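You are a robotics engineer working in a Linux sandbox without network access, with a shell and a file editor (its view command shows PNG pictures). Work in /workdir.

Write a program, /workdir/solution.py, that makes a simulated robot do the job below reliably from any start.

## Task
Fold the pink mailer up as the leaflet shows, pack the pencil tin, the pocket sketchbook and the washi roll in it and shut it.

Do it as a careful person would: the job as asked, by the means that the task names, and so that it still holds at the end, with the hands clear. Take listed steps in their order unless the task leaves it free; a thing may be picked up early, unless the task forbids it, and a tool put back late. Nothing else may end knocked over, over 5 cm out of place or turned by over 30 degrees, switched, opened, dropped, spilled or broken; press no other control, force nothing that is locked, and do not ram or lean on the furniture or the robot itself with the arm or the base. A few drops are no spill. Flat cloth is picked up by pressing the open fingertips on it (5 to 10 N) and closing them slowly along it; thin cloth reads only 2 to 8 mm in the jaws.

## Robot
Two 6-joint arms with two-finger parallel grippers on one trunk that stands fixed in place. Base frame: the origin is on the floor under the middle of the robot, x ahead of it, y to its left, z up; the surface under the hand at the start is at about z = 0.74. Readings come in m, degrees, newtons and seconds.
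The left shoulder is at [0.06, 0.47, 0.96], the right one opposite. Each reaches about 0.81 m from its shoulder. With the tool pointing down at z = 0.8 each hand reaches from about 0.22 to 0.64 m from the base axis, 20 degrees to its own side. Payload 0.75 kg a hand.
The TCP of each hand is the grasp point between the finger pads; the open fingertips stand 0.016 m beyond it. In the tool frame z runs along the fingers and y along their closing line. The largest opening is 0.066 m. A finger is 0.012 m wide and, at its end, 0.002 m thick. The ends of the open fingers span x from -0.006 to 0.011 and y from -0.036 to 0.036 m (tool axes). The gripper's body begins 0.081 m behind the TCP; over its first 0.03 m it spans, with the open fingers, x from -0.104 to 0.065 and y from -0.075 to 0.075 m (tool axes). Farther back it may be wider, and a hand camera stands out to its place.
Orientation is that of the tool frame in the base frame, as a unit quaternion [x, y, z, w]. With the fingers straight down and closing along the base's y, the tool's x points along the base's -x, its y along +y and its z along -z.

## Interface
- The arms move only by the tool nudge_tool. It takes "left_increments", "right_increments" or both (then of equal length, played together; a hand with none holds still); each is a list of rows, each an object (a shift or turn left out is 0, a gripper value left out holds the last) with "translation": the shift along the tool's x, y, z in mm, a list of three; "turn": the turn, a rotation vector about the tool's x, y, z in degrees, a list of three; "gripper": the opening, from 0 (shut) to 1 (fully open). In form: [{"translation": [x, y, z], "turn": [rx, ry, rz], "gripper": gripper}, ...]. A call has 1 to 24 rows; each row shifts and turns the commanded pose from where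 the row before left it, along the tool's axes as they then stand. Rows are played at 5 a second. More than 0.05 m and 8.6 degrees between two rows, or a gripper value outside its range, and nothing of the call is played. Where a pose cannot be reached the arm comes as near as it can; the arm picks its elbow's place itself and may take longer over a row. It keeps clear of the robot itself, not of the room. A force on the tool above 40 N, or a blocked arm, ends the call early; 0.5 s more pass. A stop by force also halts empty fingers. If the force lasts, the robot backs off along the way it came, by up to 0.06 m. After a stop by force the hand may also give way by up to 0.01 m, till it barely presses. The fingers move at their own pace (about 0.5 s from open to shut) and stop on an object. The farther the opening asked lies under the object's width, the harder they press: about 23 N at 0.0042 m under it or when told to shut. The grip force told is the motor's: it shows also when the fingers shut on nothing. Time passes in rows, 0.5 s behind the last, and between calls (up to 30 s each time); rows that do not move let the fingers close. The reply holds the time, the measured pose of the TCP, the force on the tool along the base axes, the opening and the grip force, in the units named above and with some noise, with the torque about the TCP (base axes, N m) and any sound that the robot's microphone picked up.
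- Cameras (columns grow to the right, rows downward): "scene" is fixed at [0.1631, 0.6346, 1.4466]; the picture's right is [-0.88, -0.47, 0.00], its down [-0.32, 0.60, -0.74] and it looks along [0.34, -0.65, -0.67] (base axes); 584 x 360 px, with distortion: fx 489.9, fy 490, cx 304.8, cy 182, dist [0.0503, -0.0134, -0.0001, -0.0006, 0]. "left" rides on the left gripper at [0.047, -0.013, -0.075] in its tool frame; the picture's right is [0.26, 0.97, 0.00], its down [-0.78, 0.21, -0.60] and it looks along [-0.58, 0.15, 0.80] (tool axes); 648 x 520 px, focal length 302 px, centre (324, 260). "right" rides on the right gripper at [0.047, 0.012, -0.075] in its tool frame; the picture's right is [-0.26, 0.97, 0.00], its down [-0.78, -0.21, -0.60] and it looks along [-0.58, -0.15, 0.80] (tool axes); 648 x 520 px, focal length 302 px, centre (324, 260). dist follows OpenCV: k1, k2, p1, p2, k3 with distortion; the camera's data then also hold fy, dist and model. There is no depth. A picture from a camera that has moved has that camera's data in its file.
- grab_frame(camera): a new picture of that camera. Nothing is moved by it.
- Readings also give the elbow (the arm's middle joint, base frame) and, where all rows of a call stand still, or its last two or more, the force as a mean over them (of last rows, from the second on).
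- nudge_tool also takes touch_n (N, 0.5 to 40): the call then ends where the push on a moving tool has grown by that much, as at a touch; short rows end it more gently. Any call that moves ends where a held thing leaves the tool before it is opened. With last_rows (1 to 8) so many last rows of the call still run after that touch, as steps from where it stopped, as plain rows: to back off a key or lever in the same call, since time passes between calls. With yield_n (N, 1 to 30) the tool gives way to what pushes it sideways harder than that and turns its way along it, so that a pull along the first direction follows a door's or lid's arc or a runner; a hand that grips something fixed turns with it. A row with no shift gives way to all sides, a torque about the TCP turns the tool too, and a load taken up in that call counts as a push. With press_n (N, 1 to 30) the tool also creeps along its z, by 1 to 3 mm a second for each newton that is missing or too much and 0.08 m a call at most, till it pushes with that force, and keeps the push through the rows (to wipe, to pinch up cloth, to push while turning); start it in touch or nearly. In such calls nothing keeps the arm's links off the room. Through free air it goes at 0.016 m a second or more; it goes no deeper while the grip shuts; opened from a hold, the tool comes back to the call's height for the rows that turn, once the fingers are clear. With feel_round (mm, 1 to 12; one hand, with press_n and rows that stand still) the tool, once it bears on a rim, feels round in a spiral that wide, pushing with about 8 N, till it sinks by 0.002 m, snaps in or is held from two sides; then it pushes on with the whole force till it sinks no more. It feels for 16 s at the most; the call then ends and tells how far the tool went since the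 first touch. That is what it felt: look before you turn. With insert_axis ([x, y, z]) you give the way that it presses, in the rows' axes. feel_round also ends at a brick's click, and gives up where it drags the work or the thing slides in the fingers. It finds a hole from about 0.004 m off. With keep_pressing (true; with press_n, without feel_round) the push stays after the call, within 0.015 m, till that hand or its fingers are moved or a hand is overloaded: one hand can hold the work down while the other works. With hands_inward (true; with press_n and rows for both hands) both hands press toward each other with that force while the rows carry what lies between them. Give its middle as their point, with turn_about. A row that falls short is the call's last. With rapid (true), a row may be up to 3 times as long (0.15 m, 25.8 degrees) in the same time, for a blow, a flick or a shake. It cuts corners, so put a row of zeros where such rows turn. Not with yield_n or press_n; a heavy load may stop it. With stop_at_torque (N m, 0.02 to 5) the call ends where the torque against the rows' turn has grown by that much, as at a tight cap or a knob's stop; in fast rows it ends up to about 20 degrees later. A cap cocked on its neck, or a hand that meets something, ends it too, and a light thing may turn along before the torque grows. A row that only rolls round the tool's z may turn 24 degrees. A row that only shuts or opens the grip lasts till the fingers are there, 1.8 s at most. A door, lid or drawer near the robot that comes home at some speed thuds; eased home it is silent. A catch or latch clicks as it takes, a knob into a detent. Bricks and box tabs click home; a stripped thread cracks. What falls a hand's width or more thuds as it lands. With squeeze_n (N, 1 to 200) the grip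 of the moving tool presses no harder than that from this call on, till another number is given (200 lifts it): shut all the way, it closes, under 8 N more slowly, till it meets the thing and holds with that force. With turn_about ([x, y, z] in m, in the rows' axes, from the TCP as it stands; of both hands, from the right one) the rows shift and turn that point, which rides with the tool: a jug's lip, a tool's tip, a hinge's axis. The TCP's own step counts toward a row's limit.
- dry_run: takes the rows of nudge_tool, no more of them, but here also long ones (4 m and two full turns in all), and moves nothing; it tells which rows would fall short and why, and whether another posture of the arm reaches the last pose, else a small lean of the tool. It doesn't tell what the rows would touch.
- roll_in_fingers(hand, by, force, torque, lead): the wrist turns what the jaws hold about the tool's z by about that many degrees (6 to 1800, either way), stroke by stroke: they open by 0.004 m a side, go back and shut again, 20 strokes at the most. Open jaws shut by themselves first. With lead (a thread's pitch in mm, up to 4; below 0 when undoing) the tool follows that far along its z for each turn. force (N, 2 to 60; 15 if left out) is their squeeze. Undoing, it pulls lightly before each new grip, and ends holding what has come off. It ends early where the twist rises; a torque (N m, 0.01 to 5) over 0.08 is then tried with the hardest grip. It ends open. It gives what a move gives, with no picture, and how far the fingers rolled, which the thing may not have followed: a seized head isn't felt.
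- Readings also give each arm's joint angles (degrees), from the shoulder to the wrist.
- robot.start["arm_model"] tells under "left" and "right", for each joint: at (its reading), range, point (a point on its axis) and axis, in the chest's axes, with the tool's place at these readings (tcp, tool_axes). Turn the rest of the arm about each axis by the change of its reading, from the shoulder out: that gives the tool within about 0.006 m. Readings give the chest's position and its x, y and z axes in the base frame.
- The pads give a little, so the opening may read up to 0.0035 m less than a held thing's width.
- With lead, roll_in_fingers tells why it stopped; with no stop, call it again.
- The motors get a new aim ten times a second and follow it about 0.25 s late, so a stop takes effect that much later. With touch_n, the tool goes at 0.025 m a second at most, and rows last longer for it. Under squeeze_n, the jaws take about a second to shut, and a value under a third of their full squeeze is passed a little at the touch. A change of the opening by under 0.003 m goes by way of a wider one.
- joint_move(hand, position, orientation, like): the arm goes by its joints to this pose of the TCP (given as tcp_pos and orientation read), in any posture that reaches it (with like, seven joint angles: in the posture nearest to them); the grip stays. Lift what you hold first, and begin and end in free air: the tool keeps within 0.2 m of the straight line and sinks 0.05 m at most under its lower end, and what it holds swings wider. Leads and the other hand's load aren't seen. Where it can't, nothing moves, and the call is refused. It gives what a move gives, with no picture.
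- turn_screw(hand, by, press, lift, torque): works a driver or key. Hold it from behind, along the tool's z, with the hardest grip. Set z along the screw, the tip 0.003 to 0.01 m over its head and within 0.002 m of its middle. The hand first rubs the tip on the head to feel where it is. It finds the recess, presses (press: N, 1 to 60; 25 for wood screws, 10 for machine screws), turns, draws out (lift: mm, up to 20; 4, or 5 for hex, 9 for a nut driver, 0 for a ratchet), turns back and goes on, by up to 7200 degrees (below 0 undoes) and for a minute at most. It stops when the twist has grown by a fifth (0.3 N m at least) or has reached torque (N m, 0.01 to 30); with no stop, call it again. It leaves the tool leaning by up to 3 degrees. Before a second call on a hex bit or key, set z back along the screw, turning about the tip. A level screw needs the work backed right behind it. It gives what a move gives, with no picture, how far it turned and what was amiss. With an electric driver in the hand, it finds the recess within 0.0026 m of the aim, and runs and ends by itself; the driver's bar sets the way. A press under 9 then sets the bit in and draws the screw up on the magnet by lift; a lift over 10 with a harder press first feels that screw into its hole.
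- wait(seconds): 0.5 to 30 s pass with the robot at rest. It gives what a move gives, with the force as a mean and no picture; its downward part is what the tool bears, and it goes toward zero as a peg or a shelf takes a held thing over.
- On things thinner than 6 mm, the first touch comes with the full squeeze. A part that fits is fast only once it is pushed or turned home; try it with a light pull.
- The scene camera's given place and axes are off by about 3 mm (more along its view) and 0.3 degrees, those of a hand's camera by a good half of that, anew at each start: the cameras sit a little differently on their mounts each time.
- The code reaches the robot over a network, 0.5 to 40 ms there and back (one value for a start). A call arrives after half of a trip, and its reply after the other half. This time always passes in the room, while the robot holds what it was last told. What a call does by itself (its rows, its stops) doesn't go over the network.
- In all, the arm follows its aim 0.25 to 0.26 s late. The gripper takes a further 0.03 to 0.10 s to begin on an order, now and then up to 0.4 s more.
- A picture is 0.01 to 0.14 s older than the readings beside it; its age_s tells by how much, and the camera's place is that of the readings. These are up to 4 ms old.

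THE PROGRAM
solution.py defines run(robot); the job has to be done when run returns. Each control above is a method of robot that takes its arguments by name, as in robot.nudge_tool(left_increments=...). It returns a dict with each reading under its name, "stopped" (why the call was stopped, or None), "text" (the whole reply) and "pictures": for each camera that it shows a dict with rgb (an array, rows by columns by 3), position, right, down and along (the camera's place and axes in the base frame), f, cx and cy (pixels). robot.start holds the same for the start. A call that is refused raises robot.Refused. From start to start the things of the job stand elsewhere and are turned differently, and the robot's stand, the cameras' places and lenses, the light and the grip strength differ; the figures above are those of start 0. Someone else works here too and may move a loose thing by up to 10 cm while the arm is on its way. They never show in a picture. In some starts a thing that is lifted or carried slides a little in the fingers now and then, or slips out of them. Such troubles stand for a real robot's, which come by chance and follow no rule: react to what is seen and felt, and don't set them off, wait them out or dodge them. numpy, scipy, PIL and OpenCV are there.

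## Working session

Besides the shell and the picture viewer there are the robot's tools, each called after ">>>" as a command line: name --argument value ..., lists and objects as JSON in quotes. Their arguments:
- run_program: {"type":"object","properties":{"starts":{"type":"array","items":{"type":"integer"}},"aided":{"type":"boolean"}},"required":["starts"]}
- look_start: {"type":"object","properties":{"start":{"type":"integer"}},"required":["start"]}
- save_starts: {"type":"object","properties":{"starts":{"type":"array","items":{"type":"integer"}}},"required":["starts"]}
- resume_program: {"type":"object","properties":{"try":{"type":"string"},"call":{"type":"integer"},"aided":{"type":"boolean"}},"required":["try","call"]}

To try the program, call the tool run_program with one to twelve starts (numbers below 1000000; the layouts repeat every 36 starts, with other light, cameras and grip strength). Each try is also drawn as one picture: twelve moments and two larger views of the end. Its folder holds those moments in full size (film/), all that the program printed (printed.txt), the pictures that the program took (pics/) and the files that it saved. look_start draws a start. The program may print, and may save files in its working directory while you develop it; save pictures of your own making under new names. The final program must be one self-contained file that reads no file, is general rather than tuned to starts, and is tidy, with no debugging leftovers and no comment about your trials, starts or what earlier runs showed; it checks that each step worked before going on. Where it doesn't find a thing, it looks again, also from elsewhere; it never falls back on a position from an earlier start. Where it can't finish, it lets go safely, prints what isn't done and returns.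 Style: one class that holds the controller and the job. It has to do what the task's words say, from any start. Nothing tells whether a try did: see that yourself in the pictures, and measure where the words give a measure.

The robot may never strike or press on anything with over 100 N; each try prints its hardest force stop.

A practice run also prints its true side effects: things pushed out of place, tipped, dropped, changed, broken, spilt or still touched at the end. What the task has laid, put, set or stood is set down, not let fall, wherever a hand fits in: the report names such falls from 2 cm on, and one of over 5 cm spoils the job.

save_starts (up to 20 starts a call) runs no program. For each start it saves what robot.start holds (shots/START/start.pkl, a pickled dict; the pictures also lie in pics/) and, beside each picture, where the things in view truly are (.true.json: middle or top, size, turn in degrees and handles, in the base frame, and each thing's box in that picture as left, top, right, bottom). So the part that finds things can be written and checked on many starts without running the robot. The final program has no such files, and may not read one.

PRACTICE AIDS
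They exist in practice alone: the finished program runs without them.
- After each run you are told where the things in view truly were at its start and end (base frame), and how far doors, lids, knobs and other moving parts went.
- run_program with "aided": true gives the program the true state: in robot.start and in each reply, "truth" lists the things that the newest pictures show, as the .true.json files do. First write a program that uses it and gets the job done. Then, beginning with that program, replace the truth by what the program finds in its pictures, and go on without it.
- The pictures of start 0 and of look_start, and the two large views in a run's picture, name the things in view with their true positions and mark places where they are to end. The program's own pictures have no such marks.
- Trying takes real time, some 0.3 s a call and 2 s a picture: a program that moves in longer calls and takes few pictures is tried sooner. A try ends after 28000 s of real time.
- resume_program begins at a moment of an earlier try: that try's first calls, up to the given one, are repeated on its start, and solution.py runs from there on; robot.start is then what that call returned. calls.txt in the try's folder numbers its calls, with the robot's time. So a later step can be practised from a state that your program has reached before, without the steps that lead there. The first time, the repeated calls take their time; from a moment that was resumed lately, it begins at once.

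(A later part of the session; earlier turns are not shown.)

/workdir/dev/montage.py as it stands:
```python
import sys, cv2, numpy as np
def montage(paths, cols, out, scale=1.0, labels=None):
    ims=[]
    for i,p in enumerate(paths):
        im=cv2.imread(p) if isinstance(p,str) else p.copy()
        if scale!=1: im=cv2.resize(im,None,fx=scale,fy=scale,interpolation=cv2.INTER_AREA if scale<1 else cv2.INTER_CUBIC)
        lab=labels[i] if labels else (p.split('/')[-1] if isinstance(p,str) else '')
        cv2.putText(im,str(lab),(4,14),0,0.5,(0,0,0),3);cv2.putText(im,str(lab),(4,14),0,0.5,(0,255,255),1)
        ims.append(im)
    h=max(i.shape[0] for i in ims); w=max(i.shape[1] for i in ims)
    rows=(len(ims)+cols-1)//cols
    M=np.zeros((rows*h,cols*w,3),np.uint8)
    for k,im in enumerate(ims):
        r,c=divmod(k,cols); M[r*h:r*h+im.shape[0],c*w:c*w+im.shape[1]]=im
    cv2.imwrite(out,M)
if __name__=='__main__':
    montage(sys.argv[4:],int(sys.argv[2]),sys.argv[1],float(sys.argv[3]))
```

```bash
cd /workdir; cat src/b_motion.py
```

```text
class Packer:
    """Controller and job."""

    def __init__(self, robot):
        self.robot, self.now = robot, robot.start
        self.offsets = {h: np.zeros(6) for h in HANDS}
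        self.mount = {h: np.eye(4) for h in HANDS}
        self.bias = {h: np.array([0, .17, -.07, 0, 0, 0]) for h in HANDS}
        self.box = np.eye(4)
        self.fold = dict.fromkeys(CREASES, 0.)
        self.rear, self.things = np.inf, np.zeros((0, 3))
        self.holding = self.carrying = None
        self.commanded, self.goal, self.force, self.going, self.gap = {}, {}, {}, {}, {}
        self.take_readings()

    # ------------------------------------------------------------ moving

    def joints(self, hand):
        return np.delete(np.array(self.now[f'{hand}_joint angles'], float), 2)

    def reading(self, hand):
        return frame(Rotation.from_quat(self.now[f'{hand}_orientation']).as_matrix(), np.array(self.now[f'{hand}_tcp_pos']) * 1000)

    def correction(self, hand, q, offsets):
        return forward(hand, q + offsets) @ inv(forward(hand, q))

    def pose(self, hand):
        """Where the tool truly is."""
        return self.correction(hand, self.joints(hand), self.offsets[hand]) @ self.reading(hand)

    def opening(self, hand):
        return max(0., self.now[f'{hand}_finger_gap'] * 1000)

    def here(self, hand):
        return Way(inv(self.box) @ self.goal[hand], self.gap[hand], self.box[:3, :3].T @ self.force[hand], {})

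    def miss(self, hand):
        """From the fingertips' goal to where they are, in the box frame."""
        return self.box[:3, :3].T @ (apply(self.pose(hand), TIP) - apply(self.goal[hand], TIP))

    def take_readings(self, hands=HANDS):
        for hand in hands:
            self.commanded[hand], self.goal[hand] = self.reading(hand), self.pose(hand)
            self.force[hand], self.going[hand] = np.zeros(3), np.zeros(6)
            self.gap.setdefault(hand, OPEN)

    def command(self, hand, T, force):
        """The pose to ask for so that the soft joints bring the tool to T, pushing with that force."""
        q = inverse(hand, T)
        self.going[hand] = np.clip(self.going[hand] + (q - inverse(hand, self.goal[hand])) / .12, -1, 1)
        self.goal[hand], self.force[hand] = T, force
        return forward(hand, q - self.offsets[hand] - self.bias[hand] + DEAD_BAND * self.going[hand]
                       + tip_jacobian(hand, q).T @ force / STIFFNESS)

    def rows(self, hand, ways, speed):
        """The rows that lead through waypoints, each with the number of the waypoint that it leads to."""
        rows = []
        for number, w in enumerate(ways):
            A, B, gap = self.goal[hand], self.box @ w.pose, self.gap[hand]
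            start, end = self.force[hand], self.box[:3, :3] @ w.force
            far, turn = apart(A, B)
            swing = np.abs(inverse(hand, B) - inverse(hand, A)).max()
            n = int(np.ceil(max(far / speed * 5, turn / 7, swing / 10, .01)))
            for t in np.arange(1, n + 1) / n:
                last, asked = self.commanded[hand], self.command(hand, between(A, B, t), start + (end - start) * t)
                cuts = int(max(np.array(apart(last, asked)) / [49, 8.5])) + 1
                step = inv(last) @ between(last, asked, 1 / cuts)
                for _ in range(cuts):
                    shift = self.commanded[hand][:3, :3].T @ (asked[:3, 3] - last[:3, 3]) / cuts
                    self.commanded[hand] = self.commanded[hand] @ frame(step[:3, :3], shift)
                    wanted = gap + (w.gap - gap) * t
                    if abs(wanted - self.gap[hand]) > 3.1 or t == 1 and w.gap in (0, OPEN):
                        self.gap[hand] = wanted
                    rows.append(({'translation': shift.tolist(), 'turn': rotvec(step[:3, :3]).tolist(),
                                  'gripper': float(np.clip(self.gap[hand] / OPEN, 0, 1))}, number))
        return rows

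    def move(self, paths, speed=120., rest=0, **options):
        """Plays waypoints, for one hand or both."""
        rows = {hand: self.rows(hand, ways, speed) for hand, ways in paths.items()}
        count = max(map(len, rows.values())) + rest
        for first in range(0, count, 24):
            part = {f'{hand}_increments': [own[i][0] if i < len(own) else {} for i in range(first, min(count, first + 24))]
                    for hand, own in rows.items()}
            self.now = self.robot.nudge_tool(**part, **options)
            if self.now['stopped']:
                self.take_readings(paths)
                row = re.search(r'row (\d+).*left the tool', self.now['stopped'])
                if self.carrying or not row:
                    raise Halt(self.now['stopped'])
                left = {hand: paths[hand][own[min(first + int(row[1]), len(own)) - 1][1]:] for hand, own in rows.items()}
                return self.move(left, speed, rest, **options)

    def wait(self, seconds):
        self.now = self.robot.wait(seconds=seconds)

    def settle(self, hand, within=1.2, tries=3, weights=(1, 1, 1)):
        """Takes out the error that the friction of the first three joints leaves."""
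        for _ in range(tries):
            miss = self.miss(hand) * weights
            if norm(miss) < within:
                return
            J = tip_jacobian(hand, inverse(hand, self.goal[hand]))[:, :3]
            errors = np.linalg.solve(J, self.box[:3, :3] @ -miss)
            for j in np.flatnonzero(norm(J, axis=0) * np.abs(errors) > .5):
                slack = 1 - self.going[hand][j] * np.sign(errors[j])
                self.going[hand][j] += np.sign(errors[j]) * min(slack, 1.5)
                if slack < .6:
                    self.bias[hand][j] = np.clip(self.bias[hand][j] - .9 * np.degrees(errors[j]), -1.5, 1.5)
            self.move({hand: [self.here(hand)]})

    # ------------------------------------------------------------ planning

    def reach(self, hand, poses, gap):
        """How far each of a stack of poses keeps from the joints' limits, the robot's platform, the leaflet and the table."""
        q = inverse(hand, self.box @ poses)
        room = np.minimum(q - LIMITS[0], LIMITS[1] - q).min(1)
        able = room > -25
        x, _, z = apply(self.box @ poses[able], thinned(hand_points(np.eye(4), gap), 12)).T
        room[able] = np.min([room[able], np.maximum(x - PLATFORM[0], z - PLATFORM[1]).min(0) - 14,
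                             np.maximum(self.rear + .3 * (z - TABLE) - x, z - TABLE - 275).min(0),
                             hand_points(poses[able], gap, BODY)[..., 2].min(1) - 8], 0)
        return room

    def arm_points(self, hand, w):
        """Points of the hand and of its forearm, with a margin."""
        elbow, wrist = apply(inv(self.box), chain(hand, inverse(hand, self.box @ w.pose))[1][2:4])
        return np.r_[hand_points(w.pose, w.gap), widened(np.linspace(wrist, elbow, 12), 38)]

    def obstacles(self):
        return np.r_[card_shell(self.fold), apply(inv(self.box), self.things)]

    def clearance(self, hand, ways, touched=(), floor=-np.inf):
        """The least room along a stroke; the fingers may meet the panels that they work on."""
        ways = [w for w, last in zip(ways, [None] + ways) if not last or apart(w.pose, last.pose)[0] > 2]
        poses, gap = np.array([w.pose for w in ways]), max(w.gap for w in ways)
        room = self.reach(hand, poses, gap).min()
        if room <= floor or np.abs(np.diff(inverse(hand, self.box @ poses), axis=0)).max(initial=0) > 100:
            return -np.inf
        room = min(room, hand_distance(self.box @ poses, gap, self.things).min())
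        for w in ways[::-1]:
            if room > floor:
                fold = {**self.fold, **w.fold}
                room = min(room, hand_distance(w.pose, w.gap, card_points(fold), BODY) - 5,
                           hand_distance(w.pose, w.gap, card_points(fold, tuple(touched)), FINGERS) + 2)
        return room

    def ranked(self, hand, strokes, touched=(), enough=10.):
        """Strokes with their room, the roomiest first; among those with enough, the earlier one."""
        rated, floor = [], -8.
        for stroke in strokes:
            room = min(enough, self.clearance(hand, stroke, touched, floor))
            if room > floor:
                rated.append((room, stroke))
                floor = max(floor, room - 6)
        return sorted(rated, key=lambda pair: -pair[0])

    def holds(self, hand, spots, by=0):
        """Poses for pressing on the card with shut fingers, the liked ones first, and the room that each has by itself."""
        turns = [aim(pointing(90 + 90 * SIDE[hand] + turn, tilt), spin(Z, roll) @ X) for tilt, turn, roll in itertools.product(
            (24, 32, 16, 40, 8, 48), (0, 15, -15, 30, -30, 50, -50, 75, -75), range(0, 360, 30))]
        poses = np.array([way(np.array([*spot, CARD + sole(R)]), R).pose for spot in spots for R in turns])
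        room = np.full(len(poses), 10.)
        for moved in poses, poses @ frame(p=-70 * Z), frame(p=by) @ poses:
            room[room > -8] = np.minimum(room[room > -8], self.reach(hand, moved[room > -8], 0))
        return poses[room > -8], room[room > -8]

    def best_hold(self, poses, room, cloud, enough=10.):
        """The first of these poses with enough room from the cloud, else the roomiest."""
        room = np.minimum(room, enough)
        for cell in 40, 16:
            room[room > -8] = np.minimum(room[room > -8], hand_distance(poses[room > -8], 0, thinned(cloud, cell)))
        best, fine = (-8., None), thinned(cloud, 5)
        for i in np.argsort(-room, kind='stable'):
            if room[i] <= best[0]:
                break
            w = Way(poses[i], 0., np.zeros(3), {})
            approach = np.array([drawn_back(w, far).pose for far in (15, 30, 45, 60, 75)])
            free = min(room[i], hand_distance(w.pose, 0, fine), hand_distance(approach, 0, card_shell(self.fold)).min())
            best = max(best, (free, w), key=lambda pair: pair[0])
        return best

    def route(self, hand, name, contacts, others):
        """The roomiest smooth run of poses in which shut fingertips stand on a panel, one for each (point, spread, fold)."""
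        runs, costs, last = np.zeros((1, 0, 4, 4)), np.zeros(1), None
        for i, (point, spread, fold) in enumerate(contacts):
            fold = {**self.fold, **fold}
            T = panel_poses(fold)[name]
            poses = against(name, T, point, spread)
            room = self.reach(hand, poses, 0)
            if i < len(contacts) * .6:
                room = np.minimum(room, self.reach(hand, frame(p=-8 * (i == 0) * T[:3, 2]) @ poses @ frame(p=-35 * Z), 0) + 2)
            for cloud, parts, margin in ((others, BODY, 0), (card_points(fold), BODY, 5), (card_points(fold, (name,)), FINGERS, -2)):
                poses, room = poses[room > -6], room[room > -6]
                room = np.minimum(room, hand_distance(poses, 0, cloud, parts) - margin)
            if not len(poses):
                raise Halt(f'the {name} is out of reach')
            q = inverse(hand, self.box @ poses)
            steps = costs + (((q[:, None] - (q[:, None] if last is None else last)) / [10, 10, 10, 25, 15, 25]) ** 2).sum(2)
            runs = np.concatenate([runs[steps.argmin(1)], poses[:, None]], 1)
            costs, last = steps.min(1) + 8 * np.exp(-room / 4) - 2 * poses[:, :3, 2] @ T[:3, 2], q
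        return runs[costs.argmin()]

    def plan(self, hand, strokes, spots, touched=()):
        """The best pair of a stroke for one hand and a hold for the other."""
        best, holds = (-8., None, None), self.holds(OTHER[hand], spots)
        for room, stroke in self.ranked(hand, strokes, touched, 5.)[:12]:
            if room <= best[0] + 1:
                break
            swept = thinned(np.concatenate([self.arm_points(hand, w) for w in stroke]), 12)
            cloud = np.concatenate([widened(swept, 8), self.obstacles()] + [card_points({**self.fold, **w.fold}) for w in stroke])
            free, hold = self.best_hold(*holds, cloud, room)
            if free > best[0]:
                best = free, stroke, hold
        if best[1] is None:
            raise Halt('no room for the hands')
        self.say('plan', hand, round(best[0], 1), 'hold', apply(best[2].pose, TIP), best[2].pose[:3, 2] * 100)
        return best[1:]

    def parked(self, hand):
        return Way(inv(self.box) @ frame(aim(-Z, Y), [330, -330 * SIDE[hand], 1020]), self.gap[hand], np.zeros(3), {})

    def travel(self, hand, to):
        """Goes by the joints to a waypoint in free air, round the card and the other hand."""
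        def leg(a, b):
            qa, qb = inverse(hand, self.box @ a.pose), inverse(hand, self.box @ b.pose)
            n = int(max(np.abs(qb - qa).max() / 9.5, *(np.array(apart(a.pose, b.pose)) / [32, 6.6]))) + 1
            return [Way(inv(self.box) @ forward(hand, qa + (qb - qa) * t), a.gap + (b.gap - a.gap) * t, np.zeros(3), {})
                    for t in np.arange(1, n + 1) / n]

        def room(path):
            poses, gap = np.array([w.pose for w in path]), max(w.gap for w in path)
            return min(self.reach(hand, poses, gap).min() + 12, hand_distance(poses, gap, cloud).min(), hand_points(poses, gap)[..., 2].min() - 10)

        start = self.here(hand)
        cloud = np.r_[self.obstacles(), self.arm_points(OTHER[hand], self.here(OTHER[hand]))]
        outward = unit(self.box[:3, :3].T @ (SHOULDER[hand] - self.box[:3, 3]) * [1, 1, 0])
        lifts = [[]] + [[Z * up + outward * out] for up, out in ((60, 10), (120, 40), (60, 90), (170, 90))]
        needed = min(14, room([start, to]) - 1)
        best = -np.inf, None
        for via, a, b in sorted(itertools.product(([], [self.parked(hand)]), lifts, lifts),
                                key=lambda r: 250 * len(r[0]) + sum(map(norm, r[1] + r[2]))):
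            stops = [start] + [shifted(start, s) for s in a] + via + [shifted(to, s) for s in b] + [to]
            path = sum(map(leg, stops[:-1], stops[1:]), [])
            best = max(best, (room(path), path), key=lambda pair: pair[0])
            if best[0] >= needed:
                break
        self.say('travel', hand, round(best[0]), round(needed), len(best[1]))
        self.move({hand: best[1]}, 200, rest=1)

    # ------------------------------------------------------------ holding the card down

    def hold(self, hand, w, force=14.):
        self.travel(hand, drawn_back(w, 75))
        self.move({hand: [drawn_back(w, 10)]})
        self.settle(hand, 2.5, 2, (1, 1, 0))
        self.move({hand: [w, w._replace(force=-Z * force)]}, 30)
        self.holding = hand

    def let_go(self):
        if self.holding:
            hand, self.holding = self.holding, None
            self.goal[hand] = self.pose(hand)
            w = self.here(hand)
            self.move({hand: [shifted(w, Z * 2), shifted(w, Z * 10)]}, 30)
            self.move({hand: [drawn_back(w, 75)]})
```

```bash
cd /workdir; cat src/c_job.py; cat dev/harness.py; cat solution.py; cat o
```

```text
    # ------------------------------------------------------------ folding

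    def placed(self, name, point, fold):
        """A point of a panel's outer face, and the pose of that panel."""
        T = panel_poses({**self.fold, **fold})[name]
        return apply(T, [*point, 0]), T

    def work(self, hand, stroke, hold, force):
        """Holds the card down with the other hand and goes to the start of a stroke."""
        self.let_go()
        self.make_way(OTHER[hand], hold)
        self.hold(OTHER[hand], hold, force)
        self.travel(hand, stroke[0])
        self.move({hand: stroke[1:2]})
        self.settle(hand, 2, 2)

    def make_way(self, hand, w):
        """Parks the other hand if it is in the way of this waypoint."""
        other = OTHER[hand]
        if hand_distance(self.here(other).pose, self.gap[other], self.arm_points(hand, w)) < 39:
            self.travel(other, self.parked(other))

    def nip(self, grips, path, force):
        """Presses one fingertip on a flat panel and squeezes its edge with the other, then carries that grip along a path."""
        self.let_go()

        def stroke(lean, grip, finger):
            name, edge = grip
            out = PANELS[name].out
            R = spin(out, lean) @ aim(pointing(heading(-out), 2.2), out * finger)
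            foot = np.array([*edge, CARD + sole(R, OPEN)]) - out * (OPEN - 4)
            down, shut = way(foot, R, OPEN, -finger, -20 * Z), way(foot, R, OPEN - 4, -finger, -20 * Z)
            eased = way(foot, spin(np.cross(out, Z), .8) @ R, OPEN - 4, -finger, -20 * Z)
            carried = [eased._replace(pose=T @ eased.pose, fold={name: a}) for T, a in path(foot, np.cross(out, Z))]
            return [shifted(down, Z * 45), shifted(down, Z * 6), shifted(down, 0), down, shut, eased, *carried, shifted(carried[-1], Z * 60)]

        strokes = list(itertools.starmap(stroke, itertools.product((0, 10, -10, 20, -20, 30, -30, 40, -40), grips, (1, -1))))
        options = [(*rated, hand) for hand in HANDS for rated in self.ranked(hand, strokes, [n for n, _ in grips])[:1]]
        if not options:
            raise Halt(f'the {grips[0][0]} is out of reach')
        room, ways, hand = max(options, key=lambda option: option[0] - np.degrees(np.arccos(-option[1][0].pose[2, 2])) / 8)
        self.say('nip', hand, room, ways[0].pose[:3, 2] * 100)
        for w in ways[3:-1:2]:
            self.make_way(hand, w)
        self.travel(hand, ways[0])
        self.move({hand: ways[1:2]})
        self.settle(hand, 1.2, 3, (1, 1, 0))
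        self.move({hand: ways[2:4]}, 30, rest=1)
        self.move({hand: [ways[4]._replace(gap=40)]}, rest=5, squeeze_n=force)
        self.move({hand: [ways[5]._replace(gap=40)]})
        self.say('closed', self.opening(hand), self.miss(hand))
        self.move({hand: [w._replace(gap=40) for w in ways[6:-1]]}, 50)
        self.say('carried', self.opening(hand), self.miss(hand), self.peek(hand))
        held = self.opening(hand) > 50
        self.move({hand: [ways[-2]._replace(gap=OPEN), shifted(ways[-2], 0)._replace(gap=OPEN)]}, rest=2, squeeze_n=200)
        self.move({hand: [ways[-1]._replace(gap=OPEN)]})
        return held

    def start(self, name, edges, top):
        """Turns a flat panel up till it keeps a little of the fold."""
        def path(foot, axis):
            return [(frame(spin(axis, a), foot - spin(axis, a) @ foot), a) for a in [1.5, 3, *top * np.array([.25, .5, .75, 1, .8, .55])]]

        return self.nip([(name, edge) for edge in edges], path, 12)

    def turn(self, to):
        """Slides the flat blank by an ear toward a pose."""
        moved = inv(self.box) @ to
        path = [(between(np.eye(4), moved, t), 0) for t in np.linspace(0, 1, 7)[1:]]
        if self.nip([(f'{side} {end} ear', (127.1 * s, y)) for side, s in SIDE.items() for end, y in (('back', 77), ('front', -77))],
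                    lambda foot, axis: path, 16):
            self.box = to

    def lift(self, hand, crease, name, edges, top, spots, push, force=14.):
        """Gets a finger under the raised edge of a panel, folds the crease to the angle top and lets it set."""
        out = PANELS[crease].out
        axis, start = np.cross(out, Z), self.fold[crease]
        leans = np.array((0, 12, 24, 34)) * -SIDE[hand] * -out[1] if out[1] else (0, 12, -12, 24, -24)

        def stroke(first, last, edge, lean, finger):
            def under(a, load=1):
                point, T = self.placed(name, edge, {crease: a})
                slant, gap = np.interp(a, (25, 110), (first, last)), np.interp(a, (55, 95), (OPEN, 30))
                R = spin(out, lean) @ aim(pointing(heading(-out), slant), out * finger)
                steep = spin(axis, max(a, 85 - slant))
                depth = min(11 + sole(R, OPEN), point[2] - 2.5 - sole(R, OPEN)) if a < 77 else 11 + sole(R, OPEN)
                inward = -out * np.interp(a, (20, 60), (push, 0))
                w = way(point - steep @ out * depth, R, gap, finger, (T[:3, 2] * push + inward) * load, {crease: a})
                return touching(w, apply(T, patch(name, *edge)), -steep[:, 2], finger)

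            ways = [shifted(under(start), out * 8 + Z * 45), shifted(under(start), out * 8)]
            ways += [under(a) for a in np.linspace(start, top, int((top - start) / 12) + 2)]
            ways += [under(a, 0) for a in np.linspace(top, max(start, top * KEEPS - 10), 5)[1:]]
            return ways + [shifted(ways[-1], out * 8 + Z * 45)]

        strokes = itertools.starmap(stroke, itertools.product((22, 8), (8, 20, 32), edges, leans, (1, -1)))
        self.press_through(hand, *self.plan(hand, strokes, spots, [name]), force, 5)

    def press_through(self, hand, ways, hold, force, back):
        self.say('tool', ways[0].pose[:3, 2] * 100)
        self.work(hand, ways, hold, force)
        self.move({hand: ways[2:-back]}, 70)
        self.wait(10)
        self.say('pressed', self.miss(hand), self.miss(self.holding), self.peek(hand))
        self.move({hand: ways[-back:]}, 80)
        self.fold.update({name: max(self.fold[name], a * KEEPS - 7) for name, a in ways[-back - 1].fold.items()})
        self.let_go()

    def push(self, hand, crease, name, contact, top, spots, load, force=20.):
        """Folds a crease that is already raised to the angle top, with shut fingertips on the outer face of a panel."""
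        start = self.fold[crease]
        angles = np.linspace(start, top, int((top - start) / 18) + 2)
        contacts = [contact(a) for a in angles]
        places = [self.placed(name, point, fold) for point, _, fold in contacts]
        arm = np.concatenate([where - np.outer(np.arange(90, 220, 20), pointing(90 + 90 * SIDE[hand], 35)) for where, _ in places])
        cloud = np.concatenate([widened(arm, 70), self.obstacles()] + [card_points({**self.fold, **fold}) for *_, fold in contacts])
        room, hold = self.best_hold(*self.holds(OTHER[hand], spots), cloud, 6)
        if hold is None:
            raise Halt('no room to hold the mailer')
        self.say('hold', round(room), apply(hold.pose, TIP), hold.pose[:3, 2] * 100)
        others = np.r_[thinned(widened(self.arm_points(OTHER[hand], hold), 8), 12), apply(inv(self.box), self.things)]
        ways = [Way(pose, 0., T[:3, 2] * load, fold)
                for pose, (_, T), (*_, fold) in zip(self.route(hand, name, contacts, others), places, contacts)]
        near = shifted(ways[0], -unit(ways[0].force) * 8)
        back = [shifted(w, 0) for w in ways[max(0, np.searchsorted(angles, top * KEEPS - 4) - 1):-1][::-1]]
        stroke = [shifted(near, -near.pose[:3, 2] * 35), near, *ways, *back, shifted(back[-1], -back[-1].pose[:3, 2] * 35)]
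        self.press_through(hand, stroke, hold, force, len(back) + 1)

    def swing(self, hand, end, top):
        """Pushes an ear round its upright crease, low down so that its wall does not give way."""
        name, s = f'{hand} {end} ear', SIDE[hand]
        y = np.sign(PANELS[name].outline[0, 1])

        def contact(a):
            late = np.interp(a, (45, 85), (0, 1))
            return (s * (115 - 5 * late), y * (63 + 13 * late)), 16 + 12 * late, {name: a}

        self.push(hand, name, name, contact, top, [(-10 * s, 0), (-25 * s, 0), (-45 * s, 0)], 2.3, 22)

    def brace(self, hand):
        """Presses on the two ears of one side and draws them together: that stands both walls upright and holds the box."""
        s, ears = SIDE[hand], [f'{hand} {end} ear' for end in ('front', 'back')]
        self.let_go()

        def stroke(tilt, finger):
            def at(t, force):
                fold = {wall: self.fold[wall] + (91 - self.fold[wall]) * t for wall in ('front wall', 'back wall')}
                front, back = [self.placed(ear, (116 * s, y), fold)[0] for ear, y in zip(ears, (-102.8, 102.8))]
                R = aim(pointing(heading(back - front) + 90 * s, tilt), (back - front) * finger)
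                lower = unit(R[:, 2] * 61 + R[:, 0] * 22 * np.sign(R[2, 0]))
                tip = (front + back) / 2 + lower * 14 + R[:, 0] * 5.5 * np.sign(R[2, 0])
                return way(tip, R, min(OPEN, norm((back - front)[:2]) - 5), 0, -Z * force, fold)

            return [shifted(at(0, 0), Z * 50 + s * 15 * X), shifted(at(0, 0), Z * 10), at(0, 9), at(.5, 9), at(1, 9), at(1, 18)._replace(gap=18)]

        rated = self.ranked(hand, itertools.starmap(stroke, itertools.product((56, 50, 62), (1, -1))), ears)
        if not rated:
            raise Halt('no room to brace the walls')
        room, ways = rated[0]
        self.say('brace', room, [w.gap for w in ways[2:]], ways[2].pose[:3, 0])
        self.make_way(hand, ways[2])
        self.travel(hand, ways[0])
        self.move({hand: ways[1:2]})
        self.settle(hand, 2, 2)
        for w in ways[2:]:
            self.move({hand: [w]}, 15, rest=1)
            self.say(self.opening(hand), self.miss(hand), self.peek(hand, OTHER[hand]))
        self.fold.update(ways[-1].fold)
        self.holding = hand

    def open_lid(self, hand, to):
        """Bends the lid back, out of the hands' way."""
        def stroke(azimuth, tilt, roll):
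            def at(a):
                point, T = self.placed('tuck flap', (35 * SIDE[hand], 232), {'lid': a})
                return way(point + T[:3, 2] * 6, aim(pointing(90 + azimuth * SIDE[hand], tilt), spin(Z, roll) @ X), fold={'lid': a})

            ways = list(map(at, np.linspace(self.fold['lid'], to, 6)))
            return [shifted(ways[0], -35 * Y), *ways, *ways[-2:1:-1], shifted(ways[2], 25 * (Z - Y))]

        rated = self.ranked(hand, itertools.starmap(stroke, itertools.product((15, 0, 30), (36, 45, 28), range(0, 360, 45))), ['tuck flap'])
        if not rated:
            raise Halt('the lid is out of reach')
        ways = rated[0][1]
        self.travel(hand, ways[0])
        self.move({hand: ways[1:7]}, 80)
        self.wait(4)
        self.say('lid', self.miss(hand), self.peek(hand, OTHER[hand]))
        self.move({hand: ways[7:]})
        self.fold['lid'] = to * .45

    def roll_over(self, hand):
        """Rolls a raised side wall over its ears: one finger takes the inner wall round, the other backs the outer wall.

        The finger first pushes close to the double crease, so that both of its lines give and the tab reaches its slot.
        """
        s, names = SIDE[hand], [f'{hand} {part}' for part in ('outer wall', 'wall top', 'inner wall')]
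        ears = {f'{hand} {end} ear': 90. for end in ('front', 'back')}
        first = np.array([self.fold[name] for name in names])
        stages = [(*angles, 163, 2) for angles in np.linspace(first, (90, first[1] + 8, first[2] + 6), 4)]
        stages += [(90, top, max(inner, first[2] + 6), x, load) for top, inner, x, load in (
            (max(30, first[1] + 10), 25, 163, 8), (55, 28, 163, 8), (80, 30, 163, 7), (84, 31, 175, 4), (87, 32, 188, 3),
            (90, 33, 200, 2), (90, 46, 200, 2), (90, 58, 200, 2), (90, 70, 200, 2), (90, 80, 200, 2), (90, 90, 200, 0))]

        def stroke(early, tilt, y, finger):
            def at(outer, top, inner, x, load):
                fold = {**dict(zip(names, (outer, top, inner))), **(ears if outer > 80 else {})}
                lean = np.interp(outer + top + inner, (60, 100, 180, 240, 270), (46, 36, 20, 8, 0))
                R = spin(X, np.interp(lean, (20, 36), (tilt, early))) @ aim(pointing(90 + 90 * s, lean), -s * finger * X)
                point, T = self.placed(names[2], (x * s, y), fold)
                gap = np.clip((np.interp(x, (163, 200), (91, 85.5)) - s * point[0]) / np.cos(np.radians(lean)), 10, OPEN)
                w = way(point, R, gap, finger, T[:3, 2] * load, fold)
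                return touching(w, apply(T, patch(names[2], x * s, y)), -T[:3, 2], finger)

            ways = list(itertools.starmap(at, stages))
            near, loose = shifted(ways[0], s * 10 * X), ways[-1]._replace(gap=30)
            return [shifted(near, s * 35 * X + 15 * Z), near, *ways, loose, shifted(loose, spin(X, tilt) @ Z * 75)]

        strokes = itertools.starmap(stroke, itertools.product((8, 0), (8, 16, 0), (0, -8, 8), (1, -1)))
        room, ways = self.ranked(hand, strokes, [*names, *ears])[0]
        self.travel(hand, ways[0])
        self.move({hand: ways[1:2]})
        self.settle(hand, 2, 2)
        self.roll(hand, ways[2:-2])
        self.move({hand: ways[-2:-1]}, rest=2)
        self.move({hand: ways[-1:]})
        self.let_go()

    def slide(self, hand, by):
        """Slides the mailer over the table with a fingertip on its base."""
        self.let_go()
        by = self.box[:3, :3].T @ [*by, 0]
        room, w = self.best_hold(*self.holds(hand, [(0, 0), (35 * SIDE[hand], -10)], by), self.obstacles())
        if w is None:
            raise Halt('no room to slide the mailer')
        self.make_way(hand, w)
        self.make_way(hand, shifted(w, by))
        self.hold(hand, w, 10)
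        self.move({hand: [shifted(w, by * t)._replace(force=-10 * Z + 3.5 * unit(by)) for t in (.05, 1)]}, 50)
        self.say('slid', self.miss(hand))
        moved = frame(p=(by + self.miss(hand)) * [1, 1, 0])
        self.box = self.box @ moved
        self.let_go()
import sys, pickle, traceback, time, os
sys.path.insert(0, '/workdir/dev')
PARTS = sorted(f for f in os.listdir('/workdir/src') if f.endswith('.py'))
SOURCE = '\n'.join(open('/workdir/src/' + f).read() for f in PARTS)
open('/tmp/joined.py', 'w').write(SOURCE)
exec(compile(SOURCE, '/tmp/joined.py', 'exec'))
np.set_printoptions(precision=1, suppress=True, linewidth=200)
def ab(k): return ''.join(w[0] for w in k.split()).upper()
def mm(T): T = T.copy(); T[:3, 3] *= 1000; return T

class Counting:
    def __init__(s, robot, dev): s.r, s.dev, s.start, s.Refused = robot, dev, robot.start, getattr(robot, 'Refused', Exception)
    def __getattr__(s, k):
        def call(**a):
            o = getattr(s.r, k)(**a); d = s.dev; d.n += 1
            for l in o.get('text', '').split('\n'):
                if k != 'grab_frame' and (':' not in l[:22] and 'joints allow' not in l or 'sound' in l or 'heard' in l): d.say('NOTE', l[:160])
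            if o.get('stopped'): d.say('STOP', o['stopped'])
            if k != 'grab_frame':
                for h in HANDS:
                    if norm(o[h + '_force']) > 28: d.say('force', h, np.array(o[h + '_force']))
            if k == 'grab_frame':
                d.truth = {t['name'].replace('pink mailer ', ''): t for t in o.get('truth', [])}
                d.log.append(dict(n=d.n, cam=a['camera'], pic=o['pictures'][a['camera']], truth=d.truth,
                                  now={k: v for k, v in d.now.items() if k not in ('pictures', 'truth', 'text')},
                                  state=pickle.loads(pickle.dumps(d.state()))))
            return o
        return call

class Dev(Packer):
    def __init__(s, robot, resume=None):
        s.n, s.log, s.f, s.t0 = 0, [], open('out.txt', 'w', buffering=1), time.time()
        super().__init__(Counting(robot, s))
        if resume:
            st = pickle.load(open(f'/workdir/runs/{resume[0]}/state{resume[1]}.pkl', 'rb'))
            if 'dq' in st:
                s.offsets, s.box, s.n, s.bias, s.going = st['dq'], mm(st['M']), st['n'], st['bias'], st['dirn']
                s.mount = {h: mm(T) for h, T in st['mount'].items()}
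                s.commanded = {h: mm(T) for h, T in st['cmd'].items()}; s.goal = {h: mm(T) for h, T in st['goal'].items()}
                s.gap = {h: g * OPEN for h, g in st['grip'].items()}
                s.truebox = planar(366, -65, -102); s.O = s.box @ inv(s.truebox)
            else: s.__dict__.update(st)
    def state(s): return {k: v for k, v in s.__dict__.items() if k not in ('robot', 'now', 'log', 'f', 't0', 'truth')}
    def say(s, *a): print(s.n, *[round(float(x), 1) if isinstance(x, float) else x for x in a], file=s.f)
    def mark(s, name=''):
        pickle.dump(s.state(), open(f'state{s.n}.pkl', 'wb')); s.say('MARK', name, f'{time.time() - s.t0:.0f}s')
    def true_state(s, cams, fold, box):
        truth = {}
        for c in cams:
            s.robot.grab_frame(camera=c); truth.update(s.truth)
        fold = {**fold, **{k: t['now'] for k, t in truth.items() if k in CREASES}}
        A, B = [], []
        for k, t in truth.items():
            if k in CREASES and PANELS[k].parent == 'base':
                A.append(PANELS[k].hinge[:2]); B.append(np.array(t['pivot'][:2]) * 1000)
        m = truth.get('pink mailer')
        if m:
            yaw = m['yaw']
            A.append([0, 0]); B.append(np.array(m['centre'][:2]) * 1000)
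            A, B = np.array(A), np.array(B); a, b = A - A.mean(0), B - B.mean(0)
            if len(A) > 3: yaw += np.clip(wrap(np.degrees(np.arctan2((a[:, 0] * b[:, 1] - a[:, 1] * b[:, 0]).sum(), (a * b).sum())) - yaw), -.5, .5)
            box = planar(*(B.mean(0) - spin(Z, yaw)[:2, :2] @ A.mean(0)), yaw)
        return fold, box, m
    def peek(s, *cams):
        fold, box, m = s.true_state(cams or ['scene'], s.fold, s.truebox)
        D = inv(s.truebox) @ box
        return ' '.join(f'{ab(k)}={v:.0f}' for k, v in fold.items() if abs(v - s.fold[k]) > 1.4) + f' | {D[0, 3]:.0f} {D[1, 3]:.0f} {heading(D[:, 0]):.1f} t{m and m["tilt"]}'
    def look(s):
        s.fold, s.truebox, m = s.true_state(['scene', 'left', 'right'], s.fold, s.truebox)
        s.box = s.O @ s.truebox
        s.say('LOOK', ' '.join(f'{ab(k)}={v:.0f}' for k, v in s.fold.items() if abs(v) > 1.4), s.box[:2, 3], heading(s.box[:, 0]), m and m['tilt'])

def dev(resume=None, cls=None):
    def deco(f):
        def run(robot):
            d = (cls or Dev)(robot, resume)
            try: f(d)
            except Exception: d.say('\n'.join(l[:150] for l in traceback.format_exc().split('\n') if '^^' not in l)[-700:])
            d.mark('end'); pickle.dump(d.log, open('log.pkl', 'wb'))
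        return run
    return deco

class Stepwise(Dev):
    """peeks at every waypoint of a stroke"""
    def press_through(s, hand, ways, hold, force, back):
        s.work(hand, ways, hold, force)
        for w in ways[2:-back]:
            s.move({hand: [w]}, 70)
            s.say({ab(k): round(v) for k, v in w.fold.items()}, apply(w.pose, TIP).round(), (w.pose[:3, 2] * 100).round(), 'miss', s.miss(hand), s.miss(s.holding), s.peek(hand, OTHER[hand]))
        s.wait(10)
        s.move({hand: ways[-back:]}, 80)
        s.let_go()
import sys; sys.path.insert(0,'/workdir/dev')
from harness import *
def job(s):
    hand='right'
    def tell(t,h='right'): s.say(t,round(s.opening(hand),1),s.now[hand+'_grasp_force'],s.miss(h).round(),np.array(s.now[h+'_force']).round(),s.peek(hand,'left'))
    w=s.here(hand); by=np.array([-38,-25,0])
    s.move({hand:[w._replace(gap=0)]},30,rest=5); s.move({hand:[shifted(w,by)._replace(gap=0)]},40,rest=2); s.look()
    s.goal[hand]=s.pose(hand); w=s.here(hand)._replace(gap=14); s.say(apply(w.pose,TIP))
    s.move({hand:[w]},30,rest=3)
    turns=[aim(pointing(az,t),spin(Z,az)@Y*f) for t,az,f in itertools.product((48,54),(15,0,-15),(1,-1))]
    poses=np.array([way(np.array([78,y,69])+unit(R[:,2]*61+R[:,0]*22*np.sign(R[2,0]))*10+R[:,0]*5.5*np.sign(R[2,0]),R).pose for y in (12,20,28) for R in turns])
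    room=np.minimum(s.reach('left',frame(p=-12*Z)@poses,0),s.reach('left',poses@frame(p=-50*Z),0))
    cloud=np.r_[s.arm_points('right',s.here('right')),card_points(s.fold,('right wall top','right inner wall','right outer wall','right back ear'))]
    room=np.minimum(room,hand_distance(poses,0,cloud)); i=room.argmax(); h=Way(poses[i],0.,np.zeros(3),{})
    s.say('room',room[i],apply(h.pose,TIP),h.pose[:3,2]*100,h.pose[:3,0]*100)
    s.travel('left',drawn_back(h,60)); s.move({'left':[shifted(h,Z*10)]}); s.settle('left',1.5,3,(1,1,0)); tell('over','left'); s.mark()
    for f in (6,14,22):
        s.move({'left':[shifted(h,-Z*2)._replace(force=-Z*f)]},20,rest=2); tell(f,'left')
    s.move({hand:[w._replace(gap=0)]},30,rest=8,squeeze_n=7); tell('shut','left')
    s.move({hand:[w._replace(gap=0)]},30,rest=8,squeeze_n=15); tell('shut','left')
    s.move({hand:[w._replace(gap=14)]},30,rest=3); tell('open','left')
    s.mark()
run=dev(('061_start29',405))(job)
#!/bin/bash
grep -v -e '^[0-9]* view' $(ls -d /workdir/runs/* | tail -1)/out.txt | sed 's/array//g; s/np.float64//g; s/  */ /g'
```

```bash
cd /workdir; cat runs/062_start29/out.txt; cat dev/show.py; ls runs/062_start29 runs/062_start29/pics | head -80; cat runs/062_start29/printed.txt | head
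```

```text
410 LOOK FW=81 BW=82 L=-33 LFE=66 LBE=55 LIW=11 RFE=90 RBE=90 RLW=13 ROW=90 RWT=70 RIW=110 [390.4 -18.8] -88.1 0
410 [ 81.1 -21.1  25.9]
411 room -4.0 [90.4 16.7 70.7] [ 78.1 -20.9 -58.8] [-56.8  15.2 -80.9]
411 travel left 7 6 6
417 over 14.1 0.9 [-1.  1. -6.] [ 8. -8. -3.] RWT=68 RIW=106 | 2 0 0.4 t0
417 MARK  21s
420 6 13.6 0.8 [ 0.  2. -1.] [-2.  6. 11.] BW=81 L=-37 RWT=69 RIW=106 | 2 0 0.4 t0
423 14 13.6 0.1 [ 0.  3. -1.] [-0.  2. 19.] BW=81 L=-36 RIW=106 | 2 0 0.4 t0
424 force left [-1.1  1.5 28.2]
426 22 13.6 0.5 [ 0.  3. -1.] [-1.  2. 28.] BW=81 L=-36 RIW=105 | 2 0 0.7 t0
427 force left [-2.2  3.1 28. ]
429 shut 9.0 4.7 [ 0.  3. -1.] [-2.  3. 28.] BW=81 L=-36 | 1 0 0.2 t0
432 shut 8.7 15.5 [ 0.  3. -1.] [-1.  2. 26.] BW=81 L=-36 | 1 1 0.2 t0
435 open 13.6 0.3 [ 0.  3. -1.] [-0.  0. 26.] BW=81 L=-37 RIW=107 | 1 0 0.2 t0
435 MARK  49s
435 MARK end 49s
import sys,glob,pickle,cv2,numpy as np
sys.path.insert(0,'/workdir/dev')
from montage import montage
# show.py RUN cols scale n,n,n [x0,y0,x1,y1]
run=sorted(glob.glob(f'/workdir/runs/{sys.argv[1]}*'))[-1]
log=pickle.load(open(run+'/log.pkl','rb'))
ns=[int(x) for x in sys.argv[4].split(',')] if len(sys.argv)>4 and sys.argv[4]!='all' else [r['n'] for r in log]
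c=[int(x) for x in sys.argv[5].split(',')] if len(sys.argv)>5 else None
rs=[r for r in log if r['n'] in ns]
ims=[np.ascontiguousarray((r['pic']['rgb'][c[1]:c[3],c[0]:c[2]] if c else r['pic']['rgb'])[:,:,::-1]) for r in rs]
montage(ims,int(sys.argv[2]),'/workdir/view/a.png',float(sys.argv[3]),[f"{r['n']} {r['cam']}" for r in rs])
print([(r['n'],r['cam'][0]) for r in log])
runs/062_start29:
calls.txt
film
film.png
log.pkl
out.txt
pics
printed.txt
solution.py
state417.pkl
state435.pkl

runs/062_start29/pics:
466_right.json
466_right.png
469_scene.json
469_scene.png
470_left.json
470_left.png
471_right.json
471_right.png
477_right.json
477_right.png
478_left.json
478_left.png
480_right.json
480_right.png
481_left.json
481_left.png
483_right.json
483_right.png
484_left.json
484_left.png
486_right.json
486_right.png
487_left.json
487_left.png
489_right.json
489_right.png
490_left.json
490_left.png
492_right.json
492_right.png
493_left.json
493_left.png
495_right.json
495_right.png
496_left.json
496_left.png
```

```bash
cd /workdir; python - <<'E'
import pickle
L=pickle.load(open('runs/062_start29/log.pkl','rb'))
for e in L: print(e['n'],e['cam'],len(e['truth']))
t=L[-1]['truth']
for k,v in t.items(): print(k,v)
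E
```

```text
408 scene 16
409 left 16
410 right 16
416 right 16
417 left 16
419 right 16
420 left 16
422 right 16
423 left 16
425 right 16
426 left 16
428 right 16
429 left 16
431 right 16
432 left 16
434 right 16
435 left 16
pink mailer {'name': 'pink mailer', 'centre': [0.39, -0.026, 0.741], 'size': [0.166, 0.103, 0.003], 'yaw': -88.0, 'tilt': 0, 'foot_top_z': [0.74, 0.743]}
inside {'name': 'pink mailer inside', 'top': [0.394, -0.025, 0.743], 'size': [0.122, 0.076], 'yaw': -88.0}
right front ear {'name': 'pink mailer right front ear', 'centre': [0.359, -0.107, 0.775], 'handles': [[0.376, -0.106, 0.773]], 'moves': 'turns', 'axis': [-0.15, -0.01, 0.99], 'pivot': [0.336, -0.107, 0.773], 'now': 89.5, 'shut_open': [90.0, 0.0]}
right wall top {'name': 'pink mailer right wall top', 'centre': [0.393, -0.106, 0.806], 'moves': 'turns', 'axis': [-1.0, -0.04, 0.0], 'pivot': [0.393, -0.109, 0.804], 'now': 69.6, 'shut_open': [90.0, 0.0]}
right inner wall {'name': 'pink mailer right inner wall', 'centre': [0.393, -0.101, 0.776], 'handles': [[0.393, -0.099, 0.753]], 'moves': 'turns', 'axis': [-1.0, -0.04, 0.0], 'pivot': [0.393, -0.103, 0.807], 'now': 106.9, 'shut_open': [90.0, 0.0]}
right outer wall {'name': 'pink mailer right outer wall', 'centre': [0.393, -0.109, 0.773], 'moves': 'turns', 'axis': [-1.0, -0.04, 0.0], 'pivot': [0.393, -0.109, 0.741], 'now': 89.9, 'shut_open': [90.0, 0.0]}
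right back ear {'name': 'pink mailer right back ear', 'centre': [0.427, -0.104, 0.775], 'handles': [[0.409, -0.105, 0.774]], 'moves': 'turns', 'axis': [-0.16, -0.01, -0.99], 'pivot': [0.449, -0.103, 0.773], 'now': 90.1, 'shut_open': [90.0, 0.0]}
right lid wing {'name': 'pink mailer right lid wing', 'centre': [0.487, -0.117, 0.842], 'handles': [[0.491, -0.139, 0.853]], 'moves': 'turns', 'axis': [-0.71, -0.03, -0.7], 'pivot': [0.488, -0.094, 0.837], 'now': 13.0, 'shut_open': [90.0, 0.0]}
front wall {'name': 'pink mailer front wall', 'centre': [0.334, -0.028, 0.772], 'moves': 'turns', 'axis': [-0.04, 1.0, 0.0], 'pivot': [0.338, -0.027, 0.741], 'now': 81.3, 'shut_open': [90.0, 0.0]}
back wall {'name': 'pink mailer back wall', 'centre': [0.446, -0.024, 0.773], 'moves': 'turns', 'axis': [0.04, -1.0, 0.0], 'pivot': [0.441, -0.024, 0.741], 'now': 80.9, 'shut_open': [90.0, 0.0]}
lid {'name': 'pink mailer lid', 'centre': [0.487, -0.022, 0.839], 'moves': 'turns', 'axis': [0.04, -1.0, 0.0], 'pivot': [0.451, -0.023, 0.804], 'now': -36.6, 'shut_open': [90.0, 0.0]}
left front ear {'name': 'pink mailer left front ear', 'centre': [0.351, 0.062, 0.774], 'handles': [[0.367, 0.07, 0.773]], 'moves': 'turns', 'axis': [0.15, 0.01, -0.99], 'pivot': [0.331, 0.052, 0.773], 'now': 65.8, 'shut_open': [90.0, 0.0]}
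tuck flap {'name': 'pink mailer tuck flap', 'centre': [0.543, -0.02, 0.893], 'handles': [[0.557, -0.02, 0.906]], 'moves': 'turns', 'axis': [0.04, -1.0, 0.0], 'pivot': [0.522, -0.021, 0.873], 'now': -0.9, 'shut_open': [90.0, 0.0]}
left lid wing {'name': 'pink mailer left lid wing', 'centre': [0.483, 0.073, 0.839], 'handles': [[0.49, 0.096, 0.845]], 'moves': 'turns', 'axis': [0.71, 0.03, 0.7], 'pivot': [0.483, 0.05, 0.837], 'now': 0.0, 'shut_open': [90.0, 0.0]}
left outer wall {'name': 'pink mailer left outer wall', 'centre': [0.386, 0.089, 0.742], 'moves': 'turns', 'axis': [1.0, 0.04, 0.0], 'pivot': [0.387, 0.058, 0.741], 'now': 0.3, 'shut_open': [90.0, 0.0]}
left wall top {'name': 'pink mailer left wall top', 'centre': [0.385, 0.124, 0.742], 'moves': 'turns', 'axis': [1.0, 0.04, 0.0], 'pivot': [0.385, 0.121, 0.742], 'now': 0.6, 'shut_open': [90.0, 0.0]}
```

```bash
cd /workdir; python dev/show.py 062 2 1.2 409,410,425,426
```

```text
[(408, 's'), (409, 'l'), (410, 'r'), (416, 'r'), (417, 'l'), (419, 'r'), (420, 'l'), (422, 'r'), (423, 'l'), (425, 'r'), (426, 'l'), (428, 'r'), (429, 'l'), (431, 'r'), (432, 'l'), (434, 'r'), (435, 'l')]
```

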